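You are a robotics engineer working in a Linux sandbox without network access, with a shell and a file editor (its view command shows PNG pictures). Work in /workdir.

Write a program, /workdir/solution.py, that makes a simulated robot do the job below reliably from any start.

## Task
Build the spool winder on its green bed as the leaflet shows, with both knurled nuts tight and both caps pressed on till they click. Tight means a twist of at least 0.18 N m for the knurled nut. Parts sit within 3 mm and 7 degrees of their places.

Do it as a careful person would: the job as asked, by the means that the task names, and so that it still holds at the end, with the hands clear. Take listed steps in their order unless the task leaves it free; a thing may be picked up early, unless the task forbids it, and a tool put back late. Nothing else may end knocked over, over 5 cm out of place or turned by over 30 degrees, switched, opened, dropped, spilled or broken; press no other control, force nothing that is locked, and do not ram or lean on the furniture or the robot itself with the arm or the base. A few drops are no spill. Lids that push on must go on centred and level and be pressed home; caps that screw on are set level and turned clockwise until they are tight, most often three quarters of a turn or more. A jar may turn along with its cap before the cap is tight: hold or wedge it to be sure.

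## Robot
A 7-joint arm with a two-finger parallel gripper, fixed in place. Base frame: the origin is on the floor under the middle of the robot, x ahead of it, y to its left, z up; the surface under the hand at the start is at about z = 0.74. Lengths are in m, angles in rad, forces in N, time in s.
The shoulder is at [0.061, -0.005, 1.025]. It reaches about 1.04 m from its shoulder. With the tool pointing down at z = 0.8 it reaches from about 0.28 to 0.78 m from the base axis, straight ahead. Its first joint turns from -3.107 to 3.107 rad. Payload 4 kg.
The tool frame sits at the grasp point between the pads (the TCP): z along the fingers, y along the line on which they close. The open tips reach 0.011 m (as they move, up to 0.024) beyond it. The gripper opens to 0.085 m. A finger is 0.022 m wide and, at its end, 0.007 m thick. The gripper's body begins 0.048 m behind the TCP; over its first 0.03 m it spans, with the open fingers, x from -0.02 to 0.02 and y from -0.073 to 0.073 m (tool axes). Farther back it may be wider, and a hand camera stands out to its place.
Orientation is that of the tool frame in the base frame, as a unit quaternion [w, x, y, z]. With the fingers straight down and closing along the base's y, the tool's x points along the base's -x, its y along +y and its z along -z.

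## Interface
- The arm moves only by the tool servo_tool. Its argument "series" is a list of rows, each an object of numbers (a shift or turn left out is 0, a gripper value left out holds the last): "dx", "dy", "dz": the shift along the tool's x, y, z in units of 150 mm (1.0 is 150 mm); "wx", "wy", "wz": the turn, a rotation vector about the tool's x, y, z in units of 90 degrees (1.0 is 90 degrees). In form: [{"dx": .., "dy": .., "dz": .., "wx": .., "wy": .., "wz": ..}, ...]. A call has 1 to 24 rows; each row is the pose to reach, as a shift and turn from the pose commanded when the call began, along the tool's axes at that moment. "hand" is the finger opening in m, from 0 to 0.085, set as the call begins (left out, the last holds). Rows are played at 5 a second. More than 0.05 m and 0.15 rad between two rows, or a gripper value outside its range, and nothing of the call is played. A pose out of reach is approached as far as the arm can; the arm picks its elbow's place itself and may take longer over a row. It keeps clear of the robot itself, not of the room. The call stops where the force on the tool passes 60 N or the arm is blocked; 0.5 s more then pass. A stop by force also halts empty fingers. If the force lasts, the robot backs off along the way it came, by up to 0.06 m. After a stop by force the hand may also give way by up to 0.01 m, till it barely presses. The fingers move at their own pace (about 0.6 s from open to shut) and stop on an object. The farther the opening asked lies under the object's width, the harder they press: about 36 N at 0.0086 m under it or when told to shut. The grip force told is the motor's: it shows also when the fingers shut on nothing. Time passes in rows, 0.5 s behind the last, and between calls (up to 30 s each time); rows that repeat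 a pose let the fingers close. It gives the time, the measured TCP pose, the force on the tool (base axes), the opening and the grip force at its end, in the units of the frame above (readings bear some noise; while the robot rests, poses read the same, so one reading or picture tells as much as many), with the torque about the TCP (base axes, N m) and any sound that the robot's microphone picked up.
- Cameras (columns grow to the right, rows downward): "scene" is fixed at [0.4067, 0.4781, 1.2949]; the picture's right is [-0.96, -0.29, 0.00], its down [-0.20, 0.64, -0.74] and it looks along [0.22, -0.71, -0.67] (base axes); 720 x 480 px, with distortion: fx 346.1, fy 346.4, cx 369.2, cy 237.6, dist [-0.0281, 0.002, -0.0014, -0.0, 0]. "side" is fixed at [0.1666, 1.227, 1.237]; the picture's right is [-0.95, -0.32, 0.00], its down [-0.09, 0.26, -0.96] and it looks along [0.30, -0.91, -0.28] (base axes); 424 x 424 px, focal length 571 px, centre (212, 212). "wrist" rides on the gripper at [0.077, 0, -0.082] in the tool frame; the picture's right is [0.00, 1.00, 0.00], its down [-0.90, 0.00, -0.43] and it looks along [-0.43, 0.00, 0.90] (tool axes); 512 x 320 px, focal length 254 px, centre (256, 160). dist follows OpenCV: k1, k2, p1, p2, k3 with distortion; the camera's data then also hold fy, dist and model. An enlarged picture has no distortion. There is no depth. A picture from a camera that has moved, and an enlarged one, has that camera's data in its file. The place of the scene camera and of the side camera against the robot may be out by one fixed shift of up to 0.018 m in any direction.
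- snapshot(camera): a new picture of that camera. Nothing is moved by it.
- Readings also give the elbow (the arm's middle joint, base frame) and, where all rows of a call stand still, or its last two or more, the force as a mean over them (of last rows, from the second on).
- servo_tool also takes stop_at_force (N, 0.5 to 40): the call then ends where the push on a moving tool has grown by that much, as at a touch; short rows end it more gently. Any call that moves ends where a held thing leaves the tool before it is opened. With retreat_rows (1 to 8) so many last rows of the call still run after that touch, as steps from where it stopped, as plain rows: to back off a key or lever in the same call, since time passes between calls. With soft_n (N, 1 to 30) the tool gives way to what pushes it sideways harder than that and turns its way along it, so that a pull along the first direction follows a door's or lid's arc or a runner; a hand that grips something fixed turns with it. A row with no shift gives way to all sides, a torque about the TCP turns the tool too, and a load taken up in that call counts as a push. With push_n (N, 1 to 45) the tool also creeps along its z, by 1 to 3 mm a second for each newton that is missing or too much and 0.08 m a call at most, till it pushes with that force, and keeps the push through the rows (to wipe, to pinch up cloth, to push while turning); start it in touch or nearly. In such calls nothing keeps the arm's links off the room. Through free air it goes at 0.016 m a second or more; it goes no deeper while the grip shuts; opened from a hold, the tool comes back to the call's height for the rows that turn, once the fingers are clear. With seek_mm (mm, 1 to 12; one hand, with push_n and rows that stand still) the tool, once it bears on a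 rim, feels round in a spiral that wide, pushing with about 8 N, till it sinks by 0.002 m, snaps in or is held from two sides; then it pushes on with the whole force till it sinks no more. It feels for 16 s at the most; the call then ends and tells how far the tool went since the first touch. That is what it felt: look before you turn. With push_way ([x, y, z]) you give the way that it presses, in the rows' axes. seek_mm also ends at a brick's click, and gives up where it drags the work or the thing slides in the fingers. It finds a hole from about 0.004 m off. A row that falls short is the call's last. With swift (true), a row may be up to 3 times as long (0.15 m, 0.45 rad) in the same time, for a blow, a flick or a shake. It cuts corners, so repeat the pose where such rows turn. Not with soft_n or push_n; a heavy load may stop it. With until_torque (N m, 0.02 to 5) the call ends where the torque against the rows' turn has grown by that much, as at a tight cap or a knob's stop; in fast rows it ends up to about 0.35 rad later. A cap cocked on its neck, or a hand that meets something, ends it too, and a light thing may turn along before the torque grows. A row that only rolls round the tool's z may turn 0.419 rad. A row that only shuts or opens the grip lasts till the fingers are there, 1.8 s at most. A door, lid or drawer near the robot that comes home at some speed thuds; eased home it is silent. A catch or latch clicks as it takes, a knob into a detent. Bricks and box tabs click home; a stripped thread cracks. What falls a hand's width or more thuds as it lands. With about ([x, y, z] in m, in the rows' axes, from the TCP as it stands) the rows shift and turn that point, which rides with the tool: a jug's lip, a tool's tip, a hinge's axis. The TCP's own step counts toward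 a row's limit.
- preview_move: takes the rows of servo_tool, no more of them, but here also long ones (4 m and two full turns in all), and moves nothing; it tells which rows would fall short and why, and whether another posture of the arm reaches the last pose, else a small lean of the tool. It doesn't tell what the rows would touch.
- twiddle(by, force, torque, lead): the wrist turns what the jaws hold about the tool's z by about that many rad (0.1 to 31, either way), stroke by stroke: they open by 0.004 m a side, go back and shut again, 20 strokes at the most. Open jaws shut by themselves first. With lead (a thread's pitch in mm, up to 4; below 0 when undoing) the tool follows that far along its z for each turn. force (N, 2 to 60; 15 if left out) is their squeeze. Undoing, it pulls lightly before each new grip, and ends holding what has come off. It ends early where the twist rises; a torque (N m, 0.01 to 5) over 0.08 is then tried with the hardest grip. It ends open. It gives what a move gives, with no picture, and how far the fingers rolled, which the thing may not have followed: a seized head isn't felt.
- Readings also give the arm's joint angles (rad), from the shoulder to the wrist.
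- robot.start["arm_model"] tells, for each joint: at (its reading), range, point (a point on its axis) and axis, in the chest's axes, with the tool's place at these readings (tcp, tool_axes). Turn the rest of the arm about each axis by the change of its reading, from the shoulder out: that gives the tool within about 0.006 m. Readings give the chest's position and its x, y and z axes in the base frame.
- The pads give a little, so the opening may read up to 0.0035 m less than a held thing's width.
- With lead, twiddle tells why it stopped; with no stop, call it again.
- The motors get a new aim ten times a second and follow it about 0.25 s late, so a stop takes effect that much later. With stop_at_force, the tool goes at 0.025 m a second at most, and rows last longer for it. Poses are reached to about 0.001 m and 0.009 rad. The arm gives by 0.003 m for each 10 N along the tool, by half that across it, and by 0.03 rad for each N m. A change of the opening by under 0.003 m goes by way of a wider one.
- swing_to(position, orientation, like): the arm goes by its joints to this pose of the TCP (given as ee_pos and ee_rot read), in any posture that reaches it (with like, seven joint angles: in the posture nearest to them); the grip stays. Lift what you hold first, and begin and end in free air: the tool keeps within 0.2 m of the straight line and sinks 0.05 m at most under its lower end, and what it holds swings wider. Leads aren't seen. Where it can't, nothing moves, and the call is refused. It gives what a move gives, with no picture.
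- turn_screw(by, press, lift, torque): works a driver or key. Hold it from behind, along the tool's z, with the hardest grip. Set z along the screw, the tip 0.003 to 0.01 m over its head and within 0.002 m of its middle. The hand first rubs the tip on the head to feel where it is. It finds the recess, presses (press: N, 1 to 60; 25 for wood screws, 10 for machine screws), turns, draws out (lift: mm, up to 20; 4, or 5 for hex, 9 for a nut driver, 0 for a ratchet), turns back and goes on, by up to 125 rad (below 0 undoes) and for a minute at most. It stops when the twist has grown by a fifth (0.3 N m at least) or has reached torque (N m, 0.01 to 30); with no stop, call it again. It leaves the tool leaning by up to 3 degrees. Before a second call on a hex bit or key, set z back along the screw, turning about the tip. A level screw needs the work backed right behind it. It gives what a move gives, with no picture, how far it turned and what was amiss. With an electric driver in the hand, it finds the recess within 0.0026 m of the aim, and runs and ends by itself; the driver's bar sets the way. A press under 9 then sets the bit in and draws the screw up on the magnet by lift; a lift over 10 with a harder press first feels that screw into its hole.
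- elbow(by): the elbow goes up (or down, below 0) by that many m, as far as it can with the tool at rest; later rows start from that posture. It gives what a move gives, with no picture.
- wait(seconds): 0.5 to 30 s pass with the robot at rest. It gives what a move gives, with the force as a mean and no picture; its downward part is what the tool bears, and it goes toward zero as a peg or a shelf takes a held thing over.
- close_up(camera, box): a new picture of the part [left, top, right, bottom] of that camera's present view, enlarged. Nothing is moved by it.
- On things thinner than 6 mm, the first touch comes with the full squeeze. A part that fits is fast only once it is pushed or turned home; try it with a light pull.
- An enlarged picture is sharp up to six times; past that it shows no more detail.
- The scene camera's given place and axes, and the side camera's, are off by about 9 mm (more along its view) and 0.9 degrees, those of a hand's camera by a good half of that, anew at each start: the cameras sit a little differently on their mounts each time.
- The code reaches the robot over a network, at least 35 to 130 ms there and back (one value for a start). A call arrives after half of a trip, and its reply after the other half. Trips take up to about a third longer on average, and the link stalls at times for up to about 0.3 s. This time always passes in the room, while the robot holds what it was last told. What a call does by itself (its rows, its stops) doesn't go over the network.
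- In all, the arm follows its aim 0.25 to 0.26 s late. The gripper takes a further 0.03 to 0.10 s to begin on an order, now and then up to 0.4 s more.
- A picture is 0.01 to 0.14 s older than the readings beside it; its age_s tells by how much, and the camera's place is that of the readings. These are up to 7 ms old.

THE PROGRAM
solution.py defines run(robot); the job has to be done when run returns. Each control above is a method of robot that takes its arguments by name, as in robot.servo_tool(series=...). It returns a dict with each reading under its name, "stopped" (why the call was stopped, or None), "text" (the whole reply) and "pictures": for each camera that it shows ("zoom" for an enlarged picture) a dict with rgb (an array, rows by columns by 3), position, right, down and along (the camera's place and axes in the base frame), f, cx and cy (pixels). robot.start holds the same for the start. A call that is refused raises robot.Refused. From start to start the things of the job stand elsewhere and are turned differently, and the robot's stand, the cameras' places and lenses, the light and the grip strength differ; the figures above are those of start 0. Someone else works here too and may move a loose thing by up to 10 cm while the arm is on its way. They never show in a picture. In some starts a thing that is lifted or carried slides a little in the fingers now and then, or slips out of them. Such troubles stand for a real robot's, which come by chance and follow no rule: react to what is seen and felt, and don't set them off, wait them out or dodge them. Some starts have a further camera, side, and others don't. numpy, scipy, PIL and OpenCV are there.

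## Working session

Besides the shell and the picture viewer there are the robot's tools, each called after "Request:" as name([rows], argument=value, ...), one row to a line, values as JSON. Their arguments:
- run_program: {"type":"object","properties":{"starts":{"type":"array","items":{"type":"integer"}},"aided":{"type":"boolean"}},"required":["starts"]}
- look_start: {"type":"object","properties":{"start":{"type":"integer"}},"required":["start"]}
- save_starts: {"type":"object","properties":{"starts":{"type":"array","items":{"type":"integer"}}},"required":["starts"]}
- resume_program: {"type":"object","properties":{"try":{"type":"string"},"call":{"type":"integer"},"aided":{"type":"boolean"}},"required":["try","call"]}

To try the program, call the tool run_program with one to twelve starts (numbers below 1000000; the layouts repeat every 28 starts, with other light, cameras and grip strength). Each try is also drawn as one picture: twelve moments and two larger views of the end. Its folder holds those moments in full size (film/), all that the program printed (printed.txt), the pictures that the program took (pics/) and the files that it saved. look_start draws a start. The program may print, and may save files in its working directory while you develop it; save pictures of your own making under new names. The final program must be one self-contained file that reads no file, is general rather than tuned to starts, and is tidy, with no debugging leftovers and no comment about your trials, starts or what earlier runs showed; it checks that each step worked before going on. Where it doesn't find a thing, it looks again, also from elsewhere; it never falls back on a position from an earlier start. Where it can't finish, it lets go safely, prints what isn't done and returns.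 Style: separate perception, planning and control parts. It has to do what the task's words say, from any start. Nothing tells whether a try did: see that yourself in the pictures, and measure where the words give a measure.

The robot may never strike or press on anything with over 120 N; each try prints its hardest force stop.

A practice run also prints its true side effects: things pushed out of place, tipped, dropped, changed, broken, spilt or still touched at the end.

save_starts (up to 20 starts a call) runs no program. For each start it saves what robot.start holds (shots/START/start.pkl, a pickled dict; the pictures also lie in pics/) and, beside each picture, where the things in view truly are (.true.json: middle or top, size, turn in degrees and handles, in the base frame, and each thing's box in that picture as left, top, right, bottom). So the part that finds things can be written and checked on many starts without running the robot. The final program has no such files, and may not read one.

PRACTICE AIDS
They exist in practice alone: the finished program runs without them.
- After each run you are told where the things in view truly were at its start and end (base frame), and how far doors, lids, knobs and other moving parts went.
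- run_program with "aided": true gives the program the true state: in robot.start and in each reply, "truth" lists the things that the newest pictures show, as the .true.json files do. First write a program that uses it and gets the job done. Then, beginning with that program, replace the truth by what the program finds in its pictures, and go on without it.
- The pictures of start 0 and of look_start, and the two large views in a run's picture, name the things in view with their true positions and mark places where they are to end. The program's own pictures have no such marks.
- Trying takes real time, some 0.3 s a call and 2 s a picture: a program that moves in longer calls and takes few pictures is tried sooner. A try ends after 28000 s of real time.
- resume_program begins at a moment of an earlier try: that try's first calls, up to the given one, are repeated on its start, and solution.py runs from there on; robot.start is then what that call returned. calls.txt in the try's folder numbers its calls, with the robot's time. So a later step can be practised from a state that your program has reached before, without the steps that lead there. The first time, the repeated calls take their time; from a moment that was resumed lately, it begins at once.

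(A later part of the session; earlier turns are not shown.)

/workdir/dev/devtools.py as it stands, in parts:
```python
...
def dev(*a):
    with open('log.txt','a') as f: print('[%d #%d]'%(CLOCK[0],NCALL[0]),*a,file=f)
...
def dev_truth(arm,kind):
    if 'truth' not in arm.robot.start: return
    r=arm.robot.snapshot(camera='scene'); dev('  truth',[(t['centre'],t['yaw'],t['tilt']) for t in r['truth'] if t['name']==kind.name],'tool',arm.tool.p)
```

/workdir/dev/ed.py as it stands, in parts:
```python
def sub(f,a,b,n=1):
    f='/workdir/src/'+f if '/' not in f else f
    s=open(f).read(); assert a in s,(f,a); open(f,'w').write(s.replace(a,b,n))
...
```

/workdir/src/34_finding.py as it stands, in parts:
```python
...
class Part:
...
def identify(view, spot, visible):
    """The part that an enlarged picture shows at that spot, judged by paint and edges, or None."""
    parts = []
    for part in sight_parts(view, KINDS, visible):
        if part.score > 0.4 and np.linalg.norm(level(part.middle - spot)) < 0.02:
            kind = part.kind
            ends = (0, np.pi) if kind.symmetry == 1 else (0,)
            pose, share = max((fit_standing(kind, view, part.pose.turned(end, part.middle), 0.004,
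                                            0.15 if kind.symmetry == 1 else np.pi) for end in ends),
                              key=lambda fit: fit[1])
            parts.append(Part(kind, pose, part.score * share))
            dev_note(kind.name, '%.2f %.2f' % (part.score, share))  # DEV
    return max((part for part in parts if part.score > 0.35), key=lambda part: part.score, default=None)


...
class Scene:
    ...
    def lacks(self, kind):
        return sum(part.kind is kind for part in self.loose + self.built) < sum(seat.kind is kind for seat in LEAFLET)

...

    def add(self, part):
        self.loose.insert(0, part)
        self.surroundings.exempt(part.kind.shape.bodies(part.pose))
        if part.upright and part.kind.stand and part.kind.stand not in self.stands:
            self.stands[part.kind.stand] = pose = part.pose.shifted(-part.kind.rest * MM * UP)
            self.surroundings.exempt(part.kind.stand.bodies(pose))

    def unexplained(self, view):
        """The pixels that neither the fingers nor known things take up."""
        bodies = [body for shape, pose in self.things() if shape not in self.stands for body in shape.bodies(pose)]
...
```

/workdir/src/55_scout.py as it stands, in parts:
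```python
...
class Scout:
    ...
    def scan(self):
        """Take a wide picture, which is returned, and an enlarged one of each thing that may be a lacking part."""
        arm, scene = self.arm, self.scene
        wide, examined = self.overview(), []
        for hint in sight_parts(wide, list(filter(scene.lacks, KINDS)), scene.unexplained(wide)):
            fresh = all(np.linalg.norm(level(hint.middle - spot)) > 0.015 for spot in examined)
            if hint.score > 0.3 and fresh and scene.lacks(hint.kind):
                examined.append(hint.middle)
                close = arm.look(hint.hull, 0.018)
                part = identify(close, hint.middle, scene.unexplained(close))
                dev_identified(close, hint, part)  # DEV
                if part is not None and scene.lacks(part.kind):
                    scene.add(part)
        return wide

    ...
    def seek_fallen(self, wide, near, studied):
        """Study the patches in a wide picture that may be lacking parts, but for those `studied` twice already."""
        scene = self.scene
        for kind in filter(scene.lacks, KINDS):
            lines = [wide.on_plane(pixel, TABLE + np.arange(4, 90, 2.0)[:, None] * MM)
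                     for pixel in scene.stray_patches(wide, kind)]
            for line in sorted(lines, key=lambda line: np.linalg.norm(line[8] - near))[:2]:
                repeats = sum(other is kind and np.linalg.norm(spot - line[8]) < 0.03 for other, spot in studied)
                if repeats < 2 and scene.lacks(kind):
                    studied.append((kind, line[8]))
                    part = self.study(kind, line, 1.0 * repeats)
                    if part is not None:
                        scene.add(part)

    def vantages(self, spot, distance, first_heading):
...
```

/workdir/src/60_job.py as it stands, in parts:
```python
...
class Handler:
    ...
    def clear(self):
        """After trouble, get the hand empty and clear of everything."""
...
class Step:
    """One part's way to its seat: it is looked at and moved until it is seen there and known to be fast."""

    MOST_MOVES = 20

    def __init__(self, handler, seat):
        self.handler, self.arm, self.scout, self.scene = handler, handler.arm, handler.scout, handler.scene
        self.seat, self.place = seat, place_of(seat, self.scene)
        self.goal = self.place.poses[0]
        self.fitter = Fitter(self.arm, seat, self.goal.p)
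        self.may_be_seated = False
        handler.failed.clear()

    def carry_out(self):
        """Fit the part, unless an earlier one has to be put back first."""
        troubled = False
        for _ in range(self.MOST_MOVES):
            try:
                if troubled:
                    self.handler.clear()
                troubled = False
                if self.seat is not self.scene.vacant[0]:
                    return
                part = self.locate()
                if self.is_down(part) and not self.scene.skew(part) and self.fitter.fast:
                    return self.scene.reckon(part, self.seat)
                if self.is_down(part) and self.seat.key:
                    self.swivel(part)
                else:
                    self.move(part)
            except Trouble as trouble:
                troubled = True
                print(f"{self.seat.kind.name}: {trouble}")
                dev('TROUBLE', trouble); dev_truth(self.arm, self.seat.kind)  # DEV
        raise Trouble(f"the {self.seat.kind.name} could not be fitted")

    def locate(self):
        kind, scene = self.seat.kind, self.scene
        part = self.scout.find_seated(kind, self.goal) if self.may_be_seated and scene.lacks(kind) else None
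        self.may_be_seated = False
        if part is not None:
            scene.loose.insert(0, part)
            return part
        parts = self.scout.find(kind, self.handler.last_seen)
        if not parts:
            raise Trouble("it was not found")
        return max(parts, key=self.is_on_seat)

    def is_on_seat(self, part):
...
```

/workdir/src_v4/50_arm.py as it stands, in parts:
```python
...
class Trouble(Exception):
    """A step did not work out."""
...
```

```bash
cd /workdir; python3 - <<'E'
import cv2,numpy as np
r='runs/039_start128/'
ims=[cv2.imread(r+'v%04d.jpg'%n) for n in (28,35,47,27)]
ims=[cv2.resize(i,(int(i.shape[1]*320/i.shape[0]),320)) for i in ims]
print([i.shape for i in ims])
w=max(ims[0].shape[1]+ims[1].shape[1],ims[2].shape[1]+ims[3].shape[1])
rows=[np.hstack(ims[:2]),np.hstack(ims[2:])]
rows=[np.pad(x,((0,0),(0,w-x.shape[1]),(0,0))) for x in rows]
cv2.imwrite('/tmp/a.png',np.vstack(rows))
E
ls runs/039_start128/pics | head -5; ls runs/039_start128/pics | wc -l; grep -h "^\[.*\] id " runs/03[89]*/log.txt | grep -E "> (crank cap|knurled nut|thread guide|spool cap)" | cut -c1-170 | awk '{ $1="";$2=""; print }' | sort | head -150
```

```text
[(320, 512, 3), (320, 512, 3), (320, 512, 3), (320, 512, 3)]
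000_scene.json
000_scene.png
000_side.json
000_side.png
000_wrist.json
2560
  id crank cap 0.78 [0.46 0.26] ['crank cap 0.93 0.91', 'thread guide 0.71 0.38', 'knurled nut 0.68 0.41'] -> crank cap
  id crank cap 0.79 [ 0.76 -0.04] ['crank cap 0.94 0.97', 'knurled nut 0.71 0.45'] -> crank cap
  id crank cap 0.82 [ 0.34 -0.21] ['knurled nut 0.94 0.98', 'crank cap 0.84 0.47', 'thread guide 0.57 0.25'] -> knurled nut
  id crank cap 0.82 [0.46 0.06] ['knurled nut 0.94 0.95', 'crank cap 0.83 0.43', 'thread guide 0.57 0.20'] -> knurled nut
  id crank cap 0.84 [ 0.51 -0.33] ['crank cap 0.96 0.95', 'knurled nut 0.72 0.42', 'thread guide 0.63 0.36'] -> crank cap
  id crank cap 0.85 [ 0.56 -0.23] ['crank cap 0.96 0.97', 'knurled nut 0.75 0.43'] -> crank cap
  id crank cap 0.85 [ 0.66 -0.36] ['crank cap 0.96 0.97', 'knurled nut 0.73 0.32', 'thread guide 0.61 0.27'] -> crank cap
  id crank cap 0.85 [ 0.67 -0.11] ['crank cap 0.96 0.97', 'knurled nut 0.71 0.36', 'thread guide 0.65 0.37'] -> crank cap
  id crank cap 0.85 [0.5 0.08] ['crank cap 0.96 0.96', 'knurled nut 0.71 0.49', 'thread guide 0.71 0.38'] -> crank cap
  id crank cap 0.85 [0.79 0.1 ] ['knurled nut 0.89 0.99', 'crank cap 0.79 0.40', 'thread guide 0.62 0.33'] -> knurled nut
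  id crank cap 0.86 [ 0.44 -0.33] ['crank cap 0.96 0.96', 'knurled nut 0.72 0.46', 'thread guide 0.65 0.37'] -> crank cap
  id crank cap 0.86 [ 0.82 -0.15] ['knurled nut 0.95 0.91', 'crank cap 0.84 0.43'] -> knurled nut
  id crank cap 0.86 [ 0.86 -0.21] ['crank cap 0.96 0.91', 'knurled nut 0.72 0.40', 'thread guide 0.63 0.35'] -> crank cap
  id crank cap 0.86 [0.42 0.08] ['crank cap 0.96 0.96', 'knurled nut 0.72 0.41', 'thread guide 0.67 0.33'] -> crank cap
  id crank cap 0.87 [ 0.52 -0.21] ['crank cap 0.96 0.99', 'knurled nut 0.73 0.43', 'thread guide 0.63 0.31'] -> crank cap
  id crank cap 0.87 [ 0.69 -0.13] ['crank cap 0.97 0.93', 'knurled nut 0.73 0.46'] -> crank cap
  id crank cap 0.88 [ 0.4 -0.13] ['crank cap 0.97 0.98', 'knurled nut 0.74 0.53'] -> crank cap
  id crank cap 0.88 [ 0.52 -0.46] ['knurled nut 0.95 0.94', 'crank cap 0.84 0.47'] -> knurled nut
  id crank cap 0.88 [ 0.57 -0.19] ['crank cap 0.97 0.98', 'knurled nut 0.73 0.45', 'thread guide 0.60 0.26'] -> crank cap
  id crank cap 0.89 [ 0.62 -0.09] ['knurled nut 0.93 0.95', 'crank cap 0.83 0.44', 'thread guide 0.58 0.22'] -> knurled nut
  id crank cap 0.90 [0.5 0.02] ['knurled nut 0.87 0.89', 'crank cap 0.76 0.44', 'thread guide 0.61 0.43'] -> knurled nut
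  id crank cap 0.91 [ 0.63 -0.24] ['knurled nut 0.94 0.91', 'crank cap 0.84 0.47'] -> knurled nut
  id crank cap 0.91 [ 0.71 -0.14] ['knurled nut 0.94 0.89', 'crank cap 0.84 0.48'] -> knurled nut
  id crank cap 0.91 [0.68 0.2 ] ['crank cap 0.95 0.87', 'knurled nut 0.78 0.47', 'thread guide 0.78 0.38'] -> crank cap
  id crank cap 0.92 [ 0.57 -0.12] ['knurled nut 0.92 0.96', 'crank cap 0.82 0.42', 'thread guide 0.60 0.34'] -> knurled nut
  id crank cap 0.92 [ 0.62 -0.42] ['knurled nut 0.94 0.97', 'crank cap 0.84 0.49'] -> knurled nut
  id crank cap 0.92 [ 0.64 -0.16] ['knurled nut 0.93 0.94', 'crank cap 0.82 0.47', 'thread guide 0.59 0.25'] -> knurled nut
  id crank cap 0.93 [ 0.43 -0.26] ['knurled nut 0.93 0.91', 'crank cap 0.92 0.46', 'thread guide 0.57 0.23'] -> knurled nut
  id crank cap 0.93 [ 0.58 -0.25] ['knurled nut 0.95 0.92', 'crank cap 0.84 0.47'] -> knurled nut
  id crank cap 0.93 [ 0.59 -0.16] ['knurled nut 0.93 0.95', 'crank cap 0.82 0.44'] -> knurled nut
  id crank cap 0.93 [ 0.73 -0.41] ['knurled nut 0.95 0.92', 'crank cap 0.84 0.46'] -> knurled nut
  id crank cap 0.93 [0.45 0.03] ['knurled nut 0.94 0.89', 'crank cap 0.82 0.46', 'thread guide 0.59 0.29'] -> knurled nut
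  id crank cap 0.93 [0.64 0.07] ['crank cap 0.97 0.96', 'thread guide 0.77 0.36', 'knurled nut 0.70 0.44'] -> crank cap
  id crank cap 0.94 [ 0.51 -0.08] ['knurled nut 0.95 0.92', 'crank cap 0.83 0.40', 'thread guide 0.58 0.20'] -> knurled nut
  id crank cap 0.96 [ 0.6 -0.14] ['knurled nut 0.92 0.96', 'crank cap 0.79 0.42', 'thread guide 0.61 0.39'] -> knurled nut
  id crank cap 0.96 [ 0.74 -0.12] ['knurled nut 0.96 0.90', 'crank cap 0.87 0.46'] -> knurled nut
  id crank cap 0.96 [ 0.76 -0.12] ['knurled nut 0.93 0.92', 'crank cap 0.80 0.39', 'thread guide 0.58 0.23'] -> knurled nut
  id crank cap 0.98 [ 0.7 -0.26] ['crank cap 0.88 0.54'] -> crank cap
  id knurled nut 0.42 [0.44 0.25] ['crank cap 0.67 0.57', 'knurled nut 0.55 0.98', 'thread guide 0.53 0.49'] -> knurled nut
  id knurled nut 0.61 [ 0.36 -0.18] ['knurled nut 0.93 0.89', 'crank cap 0.84 0.48', 'thread guide 0.58 0.27'] -> knurled nut
  id knurled nut 0.64 [ 0.52 -0.25] ['crank cap 0.93 0.97', 'knurled nut 0.70 0.46', 'thread guide 0.70 0.36'] -> crank cap
  id knurled nut 0.67 [ 0.52 -0.25] ['crank cap 0.97 0.98', 'thread guide 0.75 0.44', 'knurled nut 0.71 0.49'] -> crank cap
  id knurled nut 0.67 [ 0.52 -0.25] ['crank cap 0.98 0.94', 'thread guide 0.79 0.43', 'knurled nut 0.70 0.48'] -> crank cap
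  id knurled nut 0.67 [ 0.52 -0.25] ['crank cap 0.98 0.98', 'knurled nut 0.72 0.45', 'thread guide 0.70 0.46'] -> crank cap
  id knurled nut 0.67 [ 0.52 -0.25] ['crank cap 0.98 0.98', 'knurled nut 0.72 0.55', 'thread guide 0.70 0.48'] -> crank cap
  id knurled nut 0.68 [ 0.39 -0.54] ['knurled nut 0.94 0.85', 'crank cap 0.83 0.41', 'thread guide 0.58 0.23'] -> knurled nut
  id knurled nut 0.68 [ 0.44 -0.1 ] ['knurled nut 0.93 0.90', 'crank cap 0.83 0.44', 'thread guide 0.59 0.29'] -> knurled nut
  id knurled nut 0.68 [ 0.52 -0.25] ['crank cap 0.98 0.94', 'knurled nut 0.73 0.44', 'thread guide 0.63 0.33'] -> crank cap
  id knurled nut 0.68 [ 0.52 -0.25] ['crank cap 0.98 0.96', 'knurled nut 0.72 0.49', 'thread guide 0.70 0.48'] -> crank cap
  id knurled nut 0.68 [ 0.52 -0.25] ['crank cap 0.98 0.96', 'knurled nut 0.72 0.53', 'thread guide 0.70 0.45'] -> crank cap
  id knurled nut 0.68 [ 0.52 -0.25] ['crank cap 0.98 0.97', 'knurled nut 0.72 0.51', 'thread guide 0.70 0.43'] -> crank cap
  id knurled nut 0.68 [ 0.52 -0.25] ['crank cap 0.98 0.97', 'knurled nut 0.72 0.57', 'thread guide 0.70 0.47'] -> crank cap
  id knurled nut 0.68 [ 0.52 -0.25] ['crank cap 0.98 0.97', 'knurled nut 0.74 0.54', 'thread guide 0.64 0.35'] -> crank cap
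  id knurled nut 0.68 [ 0.52 -0.25] ['crank cap 0.98 0.98', 'knurled nut 0.72 0.57', 'thread guide 0.70 0.45'] -> crank cap
  id knurled nut 0.68 [ 0.52 -0.25] ['crank cap 0.98 0.98', 'knurled nut 0.72 0.58', 'thread guide 0.70 0.46'] -> crank cap
  id knurled nut 0.68 [ 0.52 -0.25] ['crank cap 1.00 1.00', 'knurled nut 0.71 0.50', 'thread guide 0.64 0.32'] -> crank cap
  id knurled nut 0.69 [ 0.52 -0.25] ['crank cap 0.97 0.98', 'knurled nut 0.76 0.48'] -> crank cap
  id knurled nut 0.69 [ 0.52 -0.25] ['crank cap 0.98 0.92', 'knurled nut 0.73 0.47', 'thread guide 0.63 0.32'] -> crank cap
  id knurled nut 0.69 [ 0.52 -0.25] ['crank cap 0.98 0.95', 'knurled nut 0.73 0.43', 'thread guide 0.63 0.35'] -> crank cap
  id knurled nut 0.69 [ 0.52 -0.25] ['crank cap 0.98 0.95', 'knurled nut 0.74 0.48', 'thread guide 0.63 0.32'] -> crank cap
  id knurled nut 0.69 [ 0.52 -0.25] ['crank cap 0.98 0.96', 'knurled nut 0.73 0.47', 'thread guide 0.63 0.36'] -> crank cap
  id knurled nut 0.69 [ 0.52 -0.25] ['crank cap 0.98 0.98', 'knurled nut 0.72 0.53', 'thread guide 0.70 0.46'] -> crank cap
  id knurled nut 0.70 [ 0.43 -0.1 ] ['knurled nut 0.92 0.91', 'crank cap 0.81 0.40', 'thread guide 0.61 0.47'] -> knurled nut
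  id knurled nut 0.70 [ 0.52 -0.25] ['crank cap 0.98 0.92', 'knurled nut 0.73 0.51', 'thread guide 0.63 0.32'] -> crank cap
  id knurled nut 0.70 [ 0.52 -0.25] ['crank cap 0.98 0.93', 'knurled nut 0.74 0.47', 'thread guide 0.63 0.36'] -> crank cap
  id knurled nut 0.70 [ 0.52 -0.25] ['crank cap 0.98 0.95', 'knurled nut 0.73 0.50', 'thread guide 0.63 0.35'] -> crank cap
  id knurled nut 0.70 [ 0.52 -0.25] ['crank cap 0.98 0.95', 'knurled nut 0.74 0.45', 'thread guide 0.63 0.32'] -> crank cap
  id knurled nut 0.70 [ 0.52 -0.25] ['crank cap 0.98 0.96', 'knurled nut 0.73 0.47', 'thread guide 0.63 0.34'] -> crank cap
  id knurled nut 0.70 [ 0.52 -0.25] ['crank cap 0.98 0.96', 'knurled nut 0.74 0.47', 'thread guide 0.62 0.32'] -> crank cap
  id knurled nut 0.70 [ 0.52 -0.25] ['crank cap 0.98 0.96', 'knurled nut 0.74 0.50', 'thread guide 0.63 0.34'] -> crank cap
  id knurled nut 0.70 [ 0.52 -0.25] ['crank cap 0.98 0.97', 'knurled nut 0.73 0.48', 'thread guide 0.63 0.31'] -> crank cap
  id knurled nut 0.70 [ 0.52 -0.25] ['crank cap 0.98 0.97', 'knurled nut 0.74 0.44', 'thread guide 0.62 0.34'] -> crank cap
  id knurled nut 0.70 [ 0.52 -0.25] ['crank cap 0.98 0.97', 'knurled nut 0.74 0.48', 'thread guide 0.63 0.34'] -> crank cap
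  id knurled nut 0.70 [ 0.52 -0.25] ['crank cap 0.98 0.98', 'knurled nut 0.74 0.44', 'thread guide 0.63 0.34'] -> crank cap
  id knurled nut 0.70 [ 0.52 -0.25] ['crank cap 0.98 0.98', 'knurled nut 0.74 0.47', 'thread guide 0.63 0.32'] -> crank cap
  id knurled nut 0.70 [ 0.52 -0.25] ['crank cap 0.98 0.98', 'knurled nut 0.74 0.47', 'thread guide 0.63 0.34'] -> crank cap
  id knurled nut 0.70 [ 0.52 -0.25] ['crank cap 0.99 0.95', 'knurled nut 0.73 0.52', 'thread guide 0.64 0.32'] -> crank cap
  id knurled nut 0.70 [ 0.52 -0.25] ['crank cap 0.99 0.96', 'knurled nut 0.73 0.47', 'thread guide 0.64 0.33'] -> crank cap
  id knurled nut 0.70 [ 0.52 -0.25] ['crank cap 0.99 0.96', 'knurled nut 0.73 0.52', 'thread guide 0.64 0.33'] -> crank cap
  id knurled nut 0.70 [ 0.52 -0.25] ['crank cap 0.99 0.96', 'knurled nut 0.73 0.54', 'thread guide 0.63 0.35'] -> crank cap
  id knurled nut 0.70 [ 0.52 -0.25] ['crank cap 0.99 0.98', 'knurled nut 0.73 0.52', 'thread guide 0.63 0.32'] -> crank cap
  id knurled nut 0.70 [ 0.64 -0.28] ['crank cap 0.95 0.53', 'knurled nut 0.85 0.92'] -> knurled nut
  id knurled nut 0.71 [ 0.47 -0.07] ['knurled nut 0.92 0.94', 'crank cap 0.79 0.41', 'thread guide 0.61 0.39'] -> knurled nut
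  id knurled nut 0.71 [ 0.52 -0.25] ['crank cap 0.98 0.95', 'knurled nut 0.73 0.51', 'thread guide 0.63 0.34'] -> crank cap
  id knurled nut 0.71 [ 0.52 -0.25] ['crank cap 0.98 0.95', 'knurled nut 0.73 0.53', 'thread guide 0.63 0.32'] -> crank cap
  id knurled nut 0.71 [ 0.52 -0.25] ['crank cap 0.98 0.95', 'knurled nut 0.73 0.56', 'thread guide 0.63 0.36'] -> crank cap
  id knurled nut 0.71 [ 0.52 -0.25] ['crank cap 0.98 0.95', 'knurled nut 0.74 0.47', 'thread guide 0.63 0.36'] -> crank cap
  id knurled nut 0.71 [ 0.52 -0.25] ['crank cap 0.98 0.96', 'knurled nut 0.73 0.49', 'thread guide 0.63 0.34'] -> crank cap
  id knurled nut 0.71 [ 0.52 -0.25] ['crank cap 0.98 0.96', 'knurled nut 0.73 0.53', 'thread guide 0.63 0.34'] -> crank cap
  id knurled nut 0.71 [ 0.52 -0.25] ['crank cap 0.98 0.96', 'knurled nut 0.73 0.58', 'thread guide 0.63 0.34'] -> crank cap
  id knurled nut 0.71 [ 0.52 -0.25] ['crank cap 0.98 0.96', 'knurled nut 0.74 0.45', 'thread guide 0.63 0.33'] -> crank cap
  id knurled nut 0.71 [ 0.52 -0.25] ['crank cap 0.98 0.98', 'knurled nut 0.73 0.50', 'thread guide 0.63 0.35'] -> crank cap
  id knurled nut 0.71 [ 0.52 -0.25] ['crank cap 0.99 0.94', 'knurled nut 0.73 0.55', 'thread guide 0.63 0.31'] -> crank cap
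  id knurled nut 0.71 [ 0.52 -0.25] ['crank cap 0.99 0.95', 'knurled nut 0.73 0.50', 'thread guide 0.63 0.31'] -> crank cap
  id knurled nut 0.71 [ 0.52 -0.25] ['crank cap 0.99 0.95', 'knurled nut 0.73 0.53', 'thread guide 0.63 0.34'] -> crank cap
  id knurled nut 0.71 [ 0.52 -0.25] ['crank cap 0.99 0.95', 'knurled nut 0.73 0.55', 'thread guide 0.63 0.34'] -> crank cap
  id knurled nut 0.71 [ 0.52 -0.25] ['crank cap 0.99 0.95', 'knurled nut 0.74 0.50', 'thread guide 0.63 0.34'] -> crank cap
  id knurled nut 0.71 [ 0.52 -0.25] ['crank cap 0.99 0.95', 'knurled nut 0.74 0.56', 'thread guide 0.63 0.33'] -> crank cap
  id knurled nut 0.71 [ 0.52 -0.25] ['crank cap 0.99 0.97', 'knurled nut 0.73 0.50', 'thread guide 0.63 0.33'] -> crank cap
  id knurled nut 0.72 [ 0.34 -0.15] ['knurled nut 0.95 0.93', 'crank cap 0.86 0.52'] -> knurled nut
  id knurled nut 0.72 [ 0.52 -0.25] ['crank cap 0.99 0.95', 'knurled nut 0.73 0.53', 'thread guide 0.64 0.35'] -> crank cap
  id knurled nut 0.75 [ 0.81 -0.32] ['knurled nut 0.95 0.95', 'crank cap 0.84 0.48'] -> knurled nut
  id knurled nut 0.76 [ 0.7 -0.39] ['knurled nut 0.95 0.92', 'crank cap 0.83 0.44', 'thread guide 0.55 0.23'] -> knurled nut
  id knurled nut 0.76 [ 0.81 -0.16] ['knurled nut 0.95 0.94', 'crank cap 0.84 0.49'] -> knurled nut
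  id spool cap 0.82 [ 0.63 -0.04] ['spool cap 0.95 0.94'] -> spool cap
  id spool cap 0.83 [ 0.4 -0.46] ['spool cap 0.96 0.95'] -> spool cap
  id spool cap 0.83 [ 0.76 -0.36] ['spool cap 0.95 0.93'] -> spool cap
  id spool cap 0.83 [0.37 0.12] ['spool cap 0.96 0.95'] -> spool cap
  id spool cap 0.84 [ 0.41 -0.28] ['spool cap 0.96 0.96'] -> spool cap
  id spool cap 0.85 [ 0.47 -0.19] ['spool cap 0.96 0.97'] -> spool cap
  id spool cap 0.85 [ 0.79 -0.22] ['spool cap 0.96 0.95'] -> spool cap
  id spool cap 0.85 [ 0.81 -0.08] ['spool cap 0.94 0.93', 'spindle gear 0.41 0.20'] -> spool cap
  id spool cap 0.85 [0.74 0.14] ['spool cap 0.95 0.92'] -> spool cap
  id spool cap 0.86 [ 0.4 -0.05] ['spool cap 0.96 0.99'] -> spool cap
  id spool cap 0.86 [0.39 0.11] ['spool cap 0.96 0.96'] -> spool cap
  id spool cap 0.87 [ 0.58 -0.22] ['spool cap 0.97 0.96'] -> spool cap
  id spool cap 0.87 [ 0.62 -0.08] ['spool cap 0.97 0.98'] -> spool cap
  id spool cap 0.89 [ 0.49 -0.01] ['spool cap 0.97 0.98'] -> spool cap
  id spool cap 0.89 [ 0.49 -0.27] ['spool cap 0.97 0.97'] -> spool cap
  id spool cap 0.89 [ 0.65 -0.08] ['spool cap 0.97 0.97'] -> spool cap
  id spool cap 0.90 [ 0.45 -0.34] ['spool cap 0.97 0.95'] -> spool cap
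  id thread guide 0.54 [ 0.74 -0.15] ['thread guide 0.74 0.85', 'knurled nut 0.52 0.25', 'bare spool 0.41 0.22'] -> thread guide
  id thread guide 0.59 [ 0.69 -0.15] ['thread guide 0.74 0.77'] -> thread guide
  id thread guide 0.61 [ 0.69 -0.16] ['thread guide 0.76 0.74', 'knurled nut 0.58 0.26', 'bare spool 0.47 0.31'] -> thread guide
  id thread guide 0.62 [ 0.69 -0.25] ['thread guide 0.75 0.74', 'bare spool 0.40 0.18'] -> thread guide
  id thread guide 0.62 [ 0.69 -0.45] ['thread guide 0.78 0.72', 'bare spool 0.47 0.34'] -> thread guide
  id thread guide 0.63 [ 0.69 -0.45] ['thread guide 0.74 0.80'] -> thread guide
  id thread guide 0.63 [0.48 0.15] ['knurled nut 0.87 0.86', 'crank cap 0.80 0.44', 'thread guide 0.62 0.39'] -> knurled nut
  id thread guide 0.65 [ 0.69 -0.3 ] ['thread guide 0.76 0.74', 'bare spool 0.41 0.21'] -> thread guide
  id thread guide 0.65 [ 0.74 -0.15] ['thread guide 0.75 0.76'] -> thread guide
  id thread guide 0.65 [ 0.74 -0.2 ] ['thread guide 0.75 0.73', 'bare spool 0.43 0.20'] -> thread guide
  id thread guide 0.65 [ 0.74 -0.2 ] ['thread guide 0.75 0.83', 'bare spool 0.41 0.17'] -> thread guide
  id thread guide 0.65 [ 0.79 -0.15] ['thread guide 0.79 0.71', 'bare spool 0.47 0.30'] -> thread guide
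  id thread guide 0.66 [ 0.69 -0.45] ['thread guide 0.78 0.81', 'bare spool 0.47 0.24'] -> thread guide
  id thread guide 0.67 [ 0.69 -0.25] ['thread guide 0.75 0.75', 'bare spool 0.40 0.17'] -> thread guide
  id thread guide 0.68 [ 0.69 -0.15] ['thread guide 0.75 0.70', 'bare spool 0.41 0.20'] -> thread guide
  id thread guide 0.68 [ 0.74 -0.25] ['thread guide 0.75 0.76', 'bare spool 0.41 0.26'] -> thread guide
  id thread guide 0.68 [ 0.74 -0.25] ['thread guide 0.78 0.74', 'bare spool 0.47 0.36'] -> thread guide
  id thread guide 0.69 [ 0.74 -0.2 ] ['thread guide 0.75 0.77', 'bare spool 0.43 0.24'] -> thread guide
```

View /tmp/a.png

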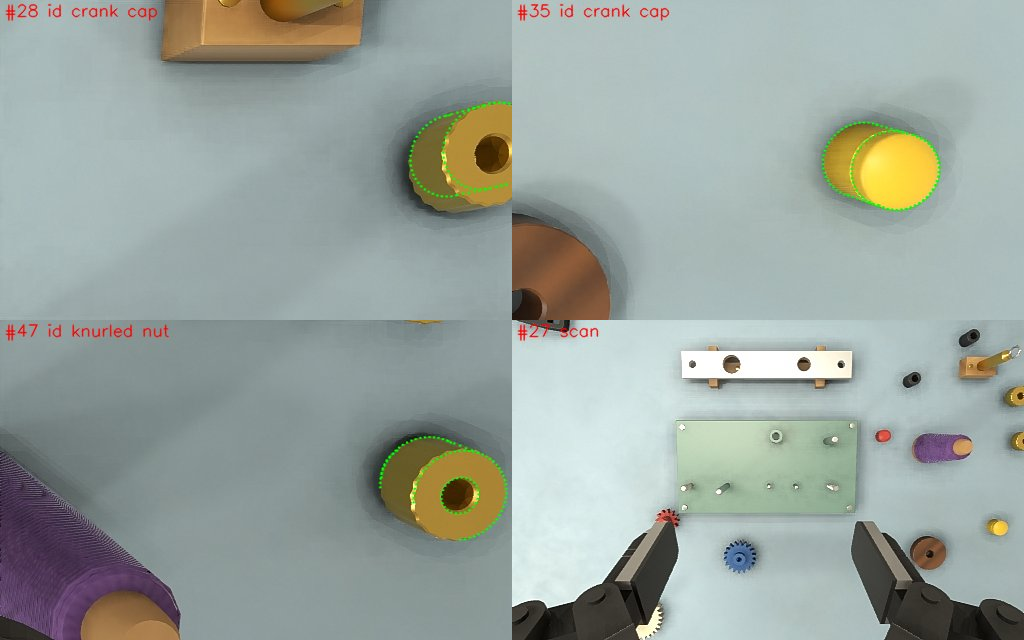

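```bash
cd /workdir; python3 - <<'E'
import re,glob,collections,ast
acc=collections.defaultdict(list)
for f in sorted(glob.glob('runs/0[23]*/log.txt')):
    seen=set()
    for l in open(f):
        m=re.search(r"#(\d+)\] id (.*?) [\d.]+ \[(.*?)\] (\[.*\]) -> ([a-z ]+?)\s*(err.*|\[.*|\(.*)?$",l)
        if not m or m[5].startswith('None'): continue
        for n in ast.literal_eval(m[4]):
            name,a,b=n.rsplit(' ',2)
            if name==m[5].strip() and (name,m[3]) not in seen:
                seen.add((name,m[3]))
                acc[name].append((float(b),float(a),f.split('/')[1],m[1]))
for k,v in acc.items():
    v.sort(); print(k,len(v),v[:4])
E
sed -n 1,192p src/50_arm.py
```

```text
knurled nut 81 [(0.85, 0.91, '022_start3', '25'), (0.85, 0.94, '038_start121', '58'), (0.86, 0.87, '039_start133', '36'), (0.87, 0.91, '024_start21', '28')]
gear bridge 42 [(0.93, 0.87, '039_start133', '42'), (0.95, 0.79, '024_start2', '61'), (0.97, 0.84, '024_start22', '58'), (0.98, 0.71, '025_start5', '51')]
crank cap 44 [(0.54, 0.88, '039_start128', '28'), (0.61, 0.74, '022_start13', '739'), (0.79, 0.68, '022_start3', '744'), (0.87, 0.95, '038_start126', '30')]
cone disc 42 [(0.77, 0.84, '038_start122', '44'), (0.91, 0.9, '024_start16', '32'), (0.91, 0.92, '038_start127', '49'), (0.91, 0.93, '034_start3', '33')]
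medium gear 40 [(0.93, 0.86, '024_start2', '34'), (0.93, 0.86, '033_start6', '33'), (0.93, 0.87, '034_start12', '30'), (0.93, 0.87, '035_start12', '31')]
bare spool 41 [(0.8, 0.94, '035_start12', '51'), (0.82, 0.83, '039_start129', '35'), (0.82, 0.93, '025_start4', '50'), (0.82, 0.93, '033_start4', '49')]
crank handle 40 [(0.82, 0.89, '039_start133', '33'), (0.85, 0.9, '024_start21', '32'), (0.86, 0.6, '036_start12', '43'), (0.86, 0.73, '024_start16', '41')]
large gear 43 [(0.89, 0.56, '022_start13', '109'), (0.9, 0.87, '039_start129', '28'), (0.91, 0.83, '039_start133', '28'), (0.92, 0.67, '035_start12', '34')]
spindle gear 42 [(0.71, 0.84, '039_start134', '33'), (0.73, 0.82, '039_start129', '34'), (0.74, 0.86, '024_start2', '32'), (0.75, 0.81, '039_start133', '35')]
spacer 84 [(0.73, 0.92, '024_start21', '44'), (0.8, 0.92, '039_start133', '43'), (0.81, 0.95, '025_start5', '47'), (0.82, 0.95, '034_start3', '43')]
thread guide 42 [(0.7, 0.75, '038_start123', '38'), (0.7, 0.78, '033_start6', '45'), (0.71, 0.75, '022_start3', '33'), (0.71, 0.75, '037_start3', '39')]
spool cap 42 [(0.63, 0.68, '022_start13', '421'), (0.91, 0.96, '033_start4', '28'), (0.92, 0.67, '035_start12', '38'), (0.92, 0.94, '024_start2', '28')]
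silk cone 41 [(0.8, 0.95, '039_start129', '30'), (0.81, 0.93, '022_start3', '45'), (0.81, 0.94, '024_start16', '29'), (0.81, 0.94, '034_start3', '49')]
# ---------------------------------------------------------------------------
# Control: the arm, the hand and its camera
# ---------------------------------------------------------------------------

class Trouble(Exception):
    """A step did not work out."""


class Arm:
    """Moves the tool to poses in the base frame and keeps the newest readings."""

    def __init__(self, robot):
        self.robot = robot
        self.reach = Reach(robot.start)
        self.sounds = []
        self.note(robot.start)
        self.aim = self.tool
        self.hold = None
        self.mount, self.tint = Pose(), None
        self.camera_on_tool = self.tool.inverse() @ View(robot.start["pictures"]["wrist"], Pose()).given
        self.lens = robot.start["pictures"]["wrist"]

    def note(self, reply):
        w, x, y, z = reply["ee_rot"]
        self.reply = reply
        self.tool = Pose(reply["ee_pos"], Rotation.from_quat([x, y, z, w]).as_matrix())
        self.opening = float(np.clip(reply["grip_width"], 0, 0.085))
        self.force, self.twist = np.array(reply["ft_force"]), reply["moment"][2]
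        self.sounds += [word for line in reply["text"].splitlines() if line.startswith("heard:")
                        for word in re.findall("[a-z]+", line)[1:]]
        dev_reply(reply)  # DEV

    def said(self, words):
        return words in self.reply["text"]

    def call(self, control, **arguments):
        try:
            return getattr(self.robot, control)(**arguments)
        except self.robot.Refused as refusal:
            raise Trouble(f"the robot refused {control}: {refusal}") from refusal

    def run(self, control, **arguments):
        """Call a control that moves the tool by itself."""
        self.note(self.call(control, **arguments))
        self.aim = self.tool

    def play(self, poses, **options):
        """Pass through those poses; False if the robot stopped on the way."""
        for first in range(0, len(poses), 24):
            chunk, back = poses[first:first + 24], self.aim.inverse()
            steps = [back @ pose for pose in chunk]
            series = [dict(zip(("dx", "dy", "dz", "wx", "wy", "wz"),
                               np.r_[step.p / 0.15, rotvec(step.R) / (np.pi / 2)].tolist())) for step in steps]
            self.note(self.call("servo_tool", series=series, **options))
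            self.aim = chunk[-1]
            if self.reply["stopped"] and "row's line" in self.reply["stopped"]:
                line = unit(chunk[-1].p - back.inverse().p)
                nearest = min(chunk, key=lambda pose: np.linalg.norm(pose.p - self.tool.p))
                self.aim = nearest.shifted(line * np.dot(self.tool.p - nearest.p, line))
            elif (self.reply["stopped"] or "push_n" in options or "soft_n" in options
                  or self.said("now the measured") or self.said("out of reach")):
                self.aim = self.tool
            if self.reply["stopped"] or self.said("out of reach"):
                return False
        return True

    def move(self, *waypoints, **options):
        """Go through the waypoints in straight lines, easing into and out of each. Wide turns are made in stages."""
        poses = [self.aim]
        for goal in waypoints:
            count = self.reach.steps(poses[-1], goal, 0.02, 0.09)
            shares = np.arange(1, count + 1) / count
            poses += self.reach.between(poses[-1], goal, shares ** 2 * (3 - 2 * shares))
        poses.append(waypoints[-1])
        turning = np.cumsum([np.abs(rotvec(a.R.T @ b.R)) @ [3, 3, 1] for a, b in zip(poses, poses[1:])])
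        stages = turning // (turning[-1] / max(1, np.ceil(turning[-1] / 1.8)) + 1e-3)
        for _, stage in groupby(zip(stages, poses[1:]), key=lambda row: row[0]):
            if not self.play([pose for _, pose in stage], **options):
                return False
            if turning[-1] > 0.3:
                self.raise_elbow()
        return True

    def raise_elbow(self):
        """Bring the elbow back up if the tool's turning has swung it out to one side."""
        aside = about_z(self.reach.bearing(self.reach.wrist(self.tool)))[:, 1]
        if abs(aside @ (self.reply["elbow"] - self.reach.shoulder)) > 0.075:
            dev('  elbow', aside @ (self.reply["elbow"] - self.reach.shoulder), np.array(self.reply['joint angles']))  # DEV
            self.note(self.call("elbow", by=0.3))

    def unwind(self, most):
        """Turn the tool back in place if it has rolled by more than that angle."""
        joint = self.reply["joint angles"][6]
        roll = joint + wrap(self.reach.roll(self.tool) - joint)
        excess = roll - np.clip(roll, -most, most)
        if excess:
            dev('  unwind', roll, joint)  # DEV
            self.play([self.aim.turned(-angle) for angle in np.linspace(0, excess, int(abs(excess) / 0.1) + 3)])
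            self.raise_elbow()

    @property
    def balls(self):
        balls = hand_balls(round(self.opening / MM))
        return balls if self.hold is None else np.r_[balls, self.hold.balls]

    @property
    def load(self):
        """The pose of the part in the hand."""
        return self.tool @ self.hold.pose

    @property
    def holds(self):
        return self.hold is not None and abs(self.opening / MM + 1 - self.hold.grip.width) < 4.5

    def check_grip(self):
        if self.hold is not None and not self.holds:
            raise Trouble("it is not in the fingers")

    def can_travel(self, space, goal):
        return space.route(self.balls, self.aim, goal) is not None

    def travel(self, space, goal):
        """Go to a pose by a clear way."""
        path = space.route(self.balls, self.aim, goal)
        if path is None:
            raise Trouble("there is no clear way")
        arrived = self.move(*path)
        self.check_grip()
        if arrived and np.linalg.norm(self.tool.p - goal.p) > 2 * MM:
            self.aim = self.tool
            arrived = self.move(goal)
        if not arrived or np.linalg.norm(self.tool.p - goal.p) > 5 * MM:
            raise Trouble("the arm was stopped on its way")

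    def feel(self, shift, force, stride=0.004, **options):
        """Shift the tool slowly; False if it met that force on the way."""
        count = max(1, int(np.ceil(np.linalg.norm(shift) / stride)))
        return self.play([self.aim.shifted(shift * k / count) for k in range(1, count + 1)],
                         stop_at_force=force, **options)

    def settle(self, goal, point=(0, 0, 0)):
        """Take out what the arm's tracking leaves between a point of the tool and its goal."""
        for _ in range(3):
            miss = goal(point) - self.tool(point)
            if np.linalg.norm(miss[:2]) < 0.6 * MM and abs(miss[2]) < 1.5 * MM:
                break
            corrected = self.aim.shifted(miss)
            self.play([corrected.shifted(2 * MM * UP), corrected])

    def ease(self):
        """Give way to a push or pull along the vertical."""
        load = np.sign(self.force[2]) * np.clip(abs(self.force[2]) - 2, 0, 30)
        self.play([self.aim.shifted(0.3 * MM * load * UP)] * 2)

    def grip(self, opening):
        self.play([self.aim] * 4, hand=float(np.clip(opening, 0, 0.085)))

    def swing(self, goal):
        """Go to a pose by the joints, into the posture with the elbow up."""
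        x, y, z, w = Rotation.from_matrix(goal.R).as_quat().tolist()
        self.run("swing_to", position=goal.p.tolist(), orientation=[w, x, y, z],
                 like=[float(angle) for angle in self.reach.posture(goal)])

    def looking_pose(self, point, axes, distance):
        """The tool's pose with those axes that has the point in the clear part of the picture."""
        camera = self.camera_on_tool
        return Pose(point - axes @ camera(distance * unit(np.array([0, -0.15, 1]))), axes)

    def overlook(self, point, distance):
        """A pose within reach for looking down on a point as steeply as can be, or None."""
        poses = (self.looking_pose(point, tool_axes(np.pi, np.radians(tilt)), distance) for tilt in (20, 12, 5, -2, -9))
        return next(filter(self.reach.allows, poses), None)

    def look(self, points=None, margin=0.0):
        """A picture from the hand, enlarged to show those points and a margin round them."""
        size = np.array(self.lens["rgb"].shape[1::-1])
        centre, half = size / 2, size / 2
        if points is not None:
            local = (self.tool @ self.camera_on_tool @ self.mount).inverse()(points)
            depth = np.maximum(local[:, 2:], 0.02)
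            pixels = local[:, :2] / depth * self.lens["f"] + [self.lens["cx"], self.lens["cy"]]
            low, high = np.clip(pixels.min(0), 0, size), np.clip(pixels.max(0), 0, size)
            needed = (high - low) / 2 + margin * self.lens["f"] / depth.mean()
            half = np.array([8, 5]) * np.clip(np.ceil((needed / [8, 5]).max()), 6, size[1] // 10)
            centre = np.clip((low + high) / 2, half, size - half)
        box = np.r_[np.round(centre) - half, np.round(centre) + half].astype(int).tolist()
        picture = self.call("close_up", camera="wrist", box=box)["pictures"]["zoom"]
        view = View(picture, self.mount, opening=self.opening, tint=self.tint)
        self.tool = view.tool = view.given @ self.camera_on_tool.inverse()
        return view
```

```bash
cd /workdir; cp -r src src_v5; cat dev/ed.py; python3 - <<'E'
import sys; sys.path.insert(0,'dev')
from ed import *
sub('src/34_finding.py','''            parts.append(Part(kind, pose, part.score * share))
''','''            if share > 0.64:
                parts.append(Part(kind, pose, part.score * share))
''')
sub('src/34_finding.py','''    def add(self, part):
        self.loose.insert(0, part)
''','''    def add(self, part):
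        """Take note of a loose part. One too many of its kind takes the place of a more doubtful one, if any."""
        if not self.lacks(part.kind):
            doubtful = [other for other in self.loose if other.kind is part.kind and other.score < part.score - 0.1]
            if not doubtful:
                return
            self.loose.remove(min(doubtful, key=lambda other: other.score))
        self.loose.insert(0, part)
''')
sub('src/55_scout.py','''                if part is not None and scene.lacks(part.kind):
                    scene.add(part)
        return wide''','''                if part is not None:
                    scene.add(part)
        return wide''')
sub('src/60_job.py','''    MOST_MOVES = 20
''','''    MOST_MOVES, MOST_VAIN_SEARCHES = 20, 4
''')
sub('src/60_job.py','''        self.may_be_seated = False
        handler.failed.clear()
''','''        self.may_be_seated, self.vain_searches = False, 0
        handler.failed.clear()
''')
sub('src/60_job.py','''                dev('TROUBLE', trouble); dev_truth(self.arm, self.seat.kind)  # DEV
''','''                dev('TROUBLE', trouble); dev_truth(self.arm, self.seat.kind)  # DEV
            if self.vain_searches == self.MOST_VAIN_SEARCHES:
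                break
''')
sub('src/60_job.py','''        if not parts:
            raise Trouble("it was not found")
''','''        if not parts:
            self.vain_searches += 1
            raise Trouble("it was not found")
''')
E
dev/build.sh; ls dev/hook.json; df -h /workdir | tail -1; du -sh runs
```

```text
def sub(f,a,b,n=1):
    f='/workdir/src/'+f if '/' not in f else f
    s=open(f).read(); assert a in s,(f,a); open(f,'w').write(s.replace(a,b,n))
def between(f,a,b,new):
    f='/workdir/src/'+f; s=open(f).read(); i=s.index(a); j=s.index(b,i) if b else len(s); open(f,'w').write(s[:i]+new+s[j:])
/dev/vda        252G  9.4G   72G  12% /
7.9G	runsls: cannot access 'dev/hook.json': No such file or directory
```

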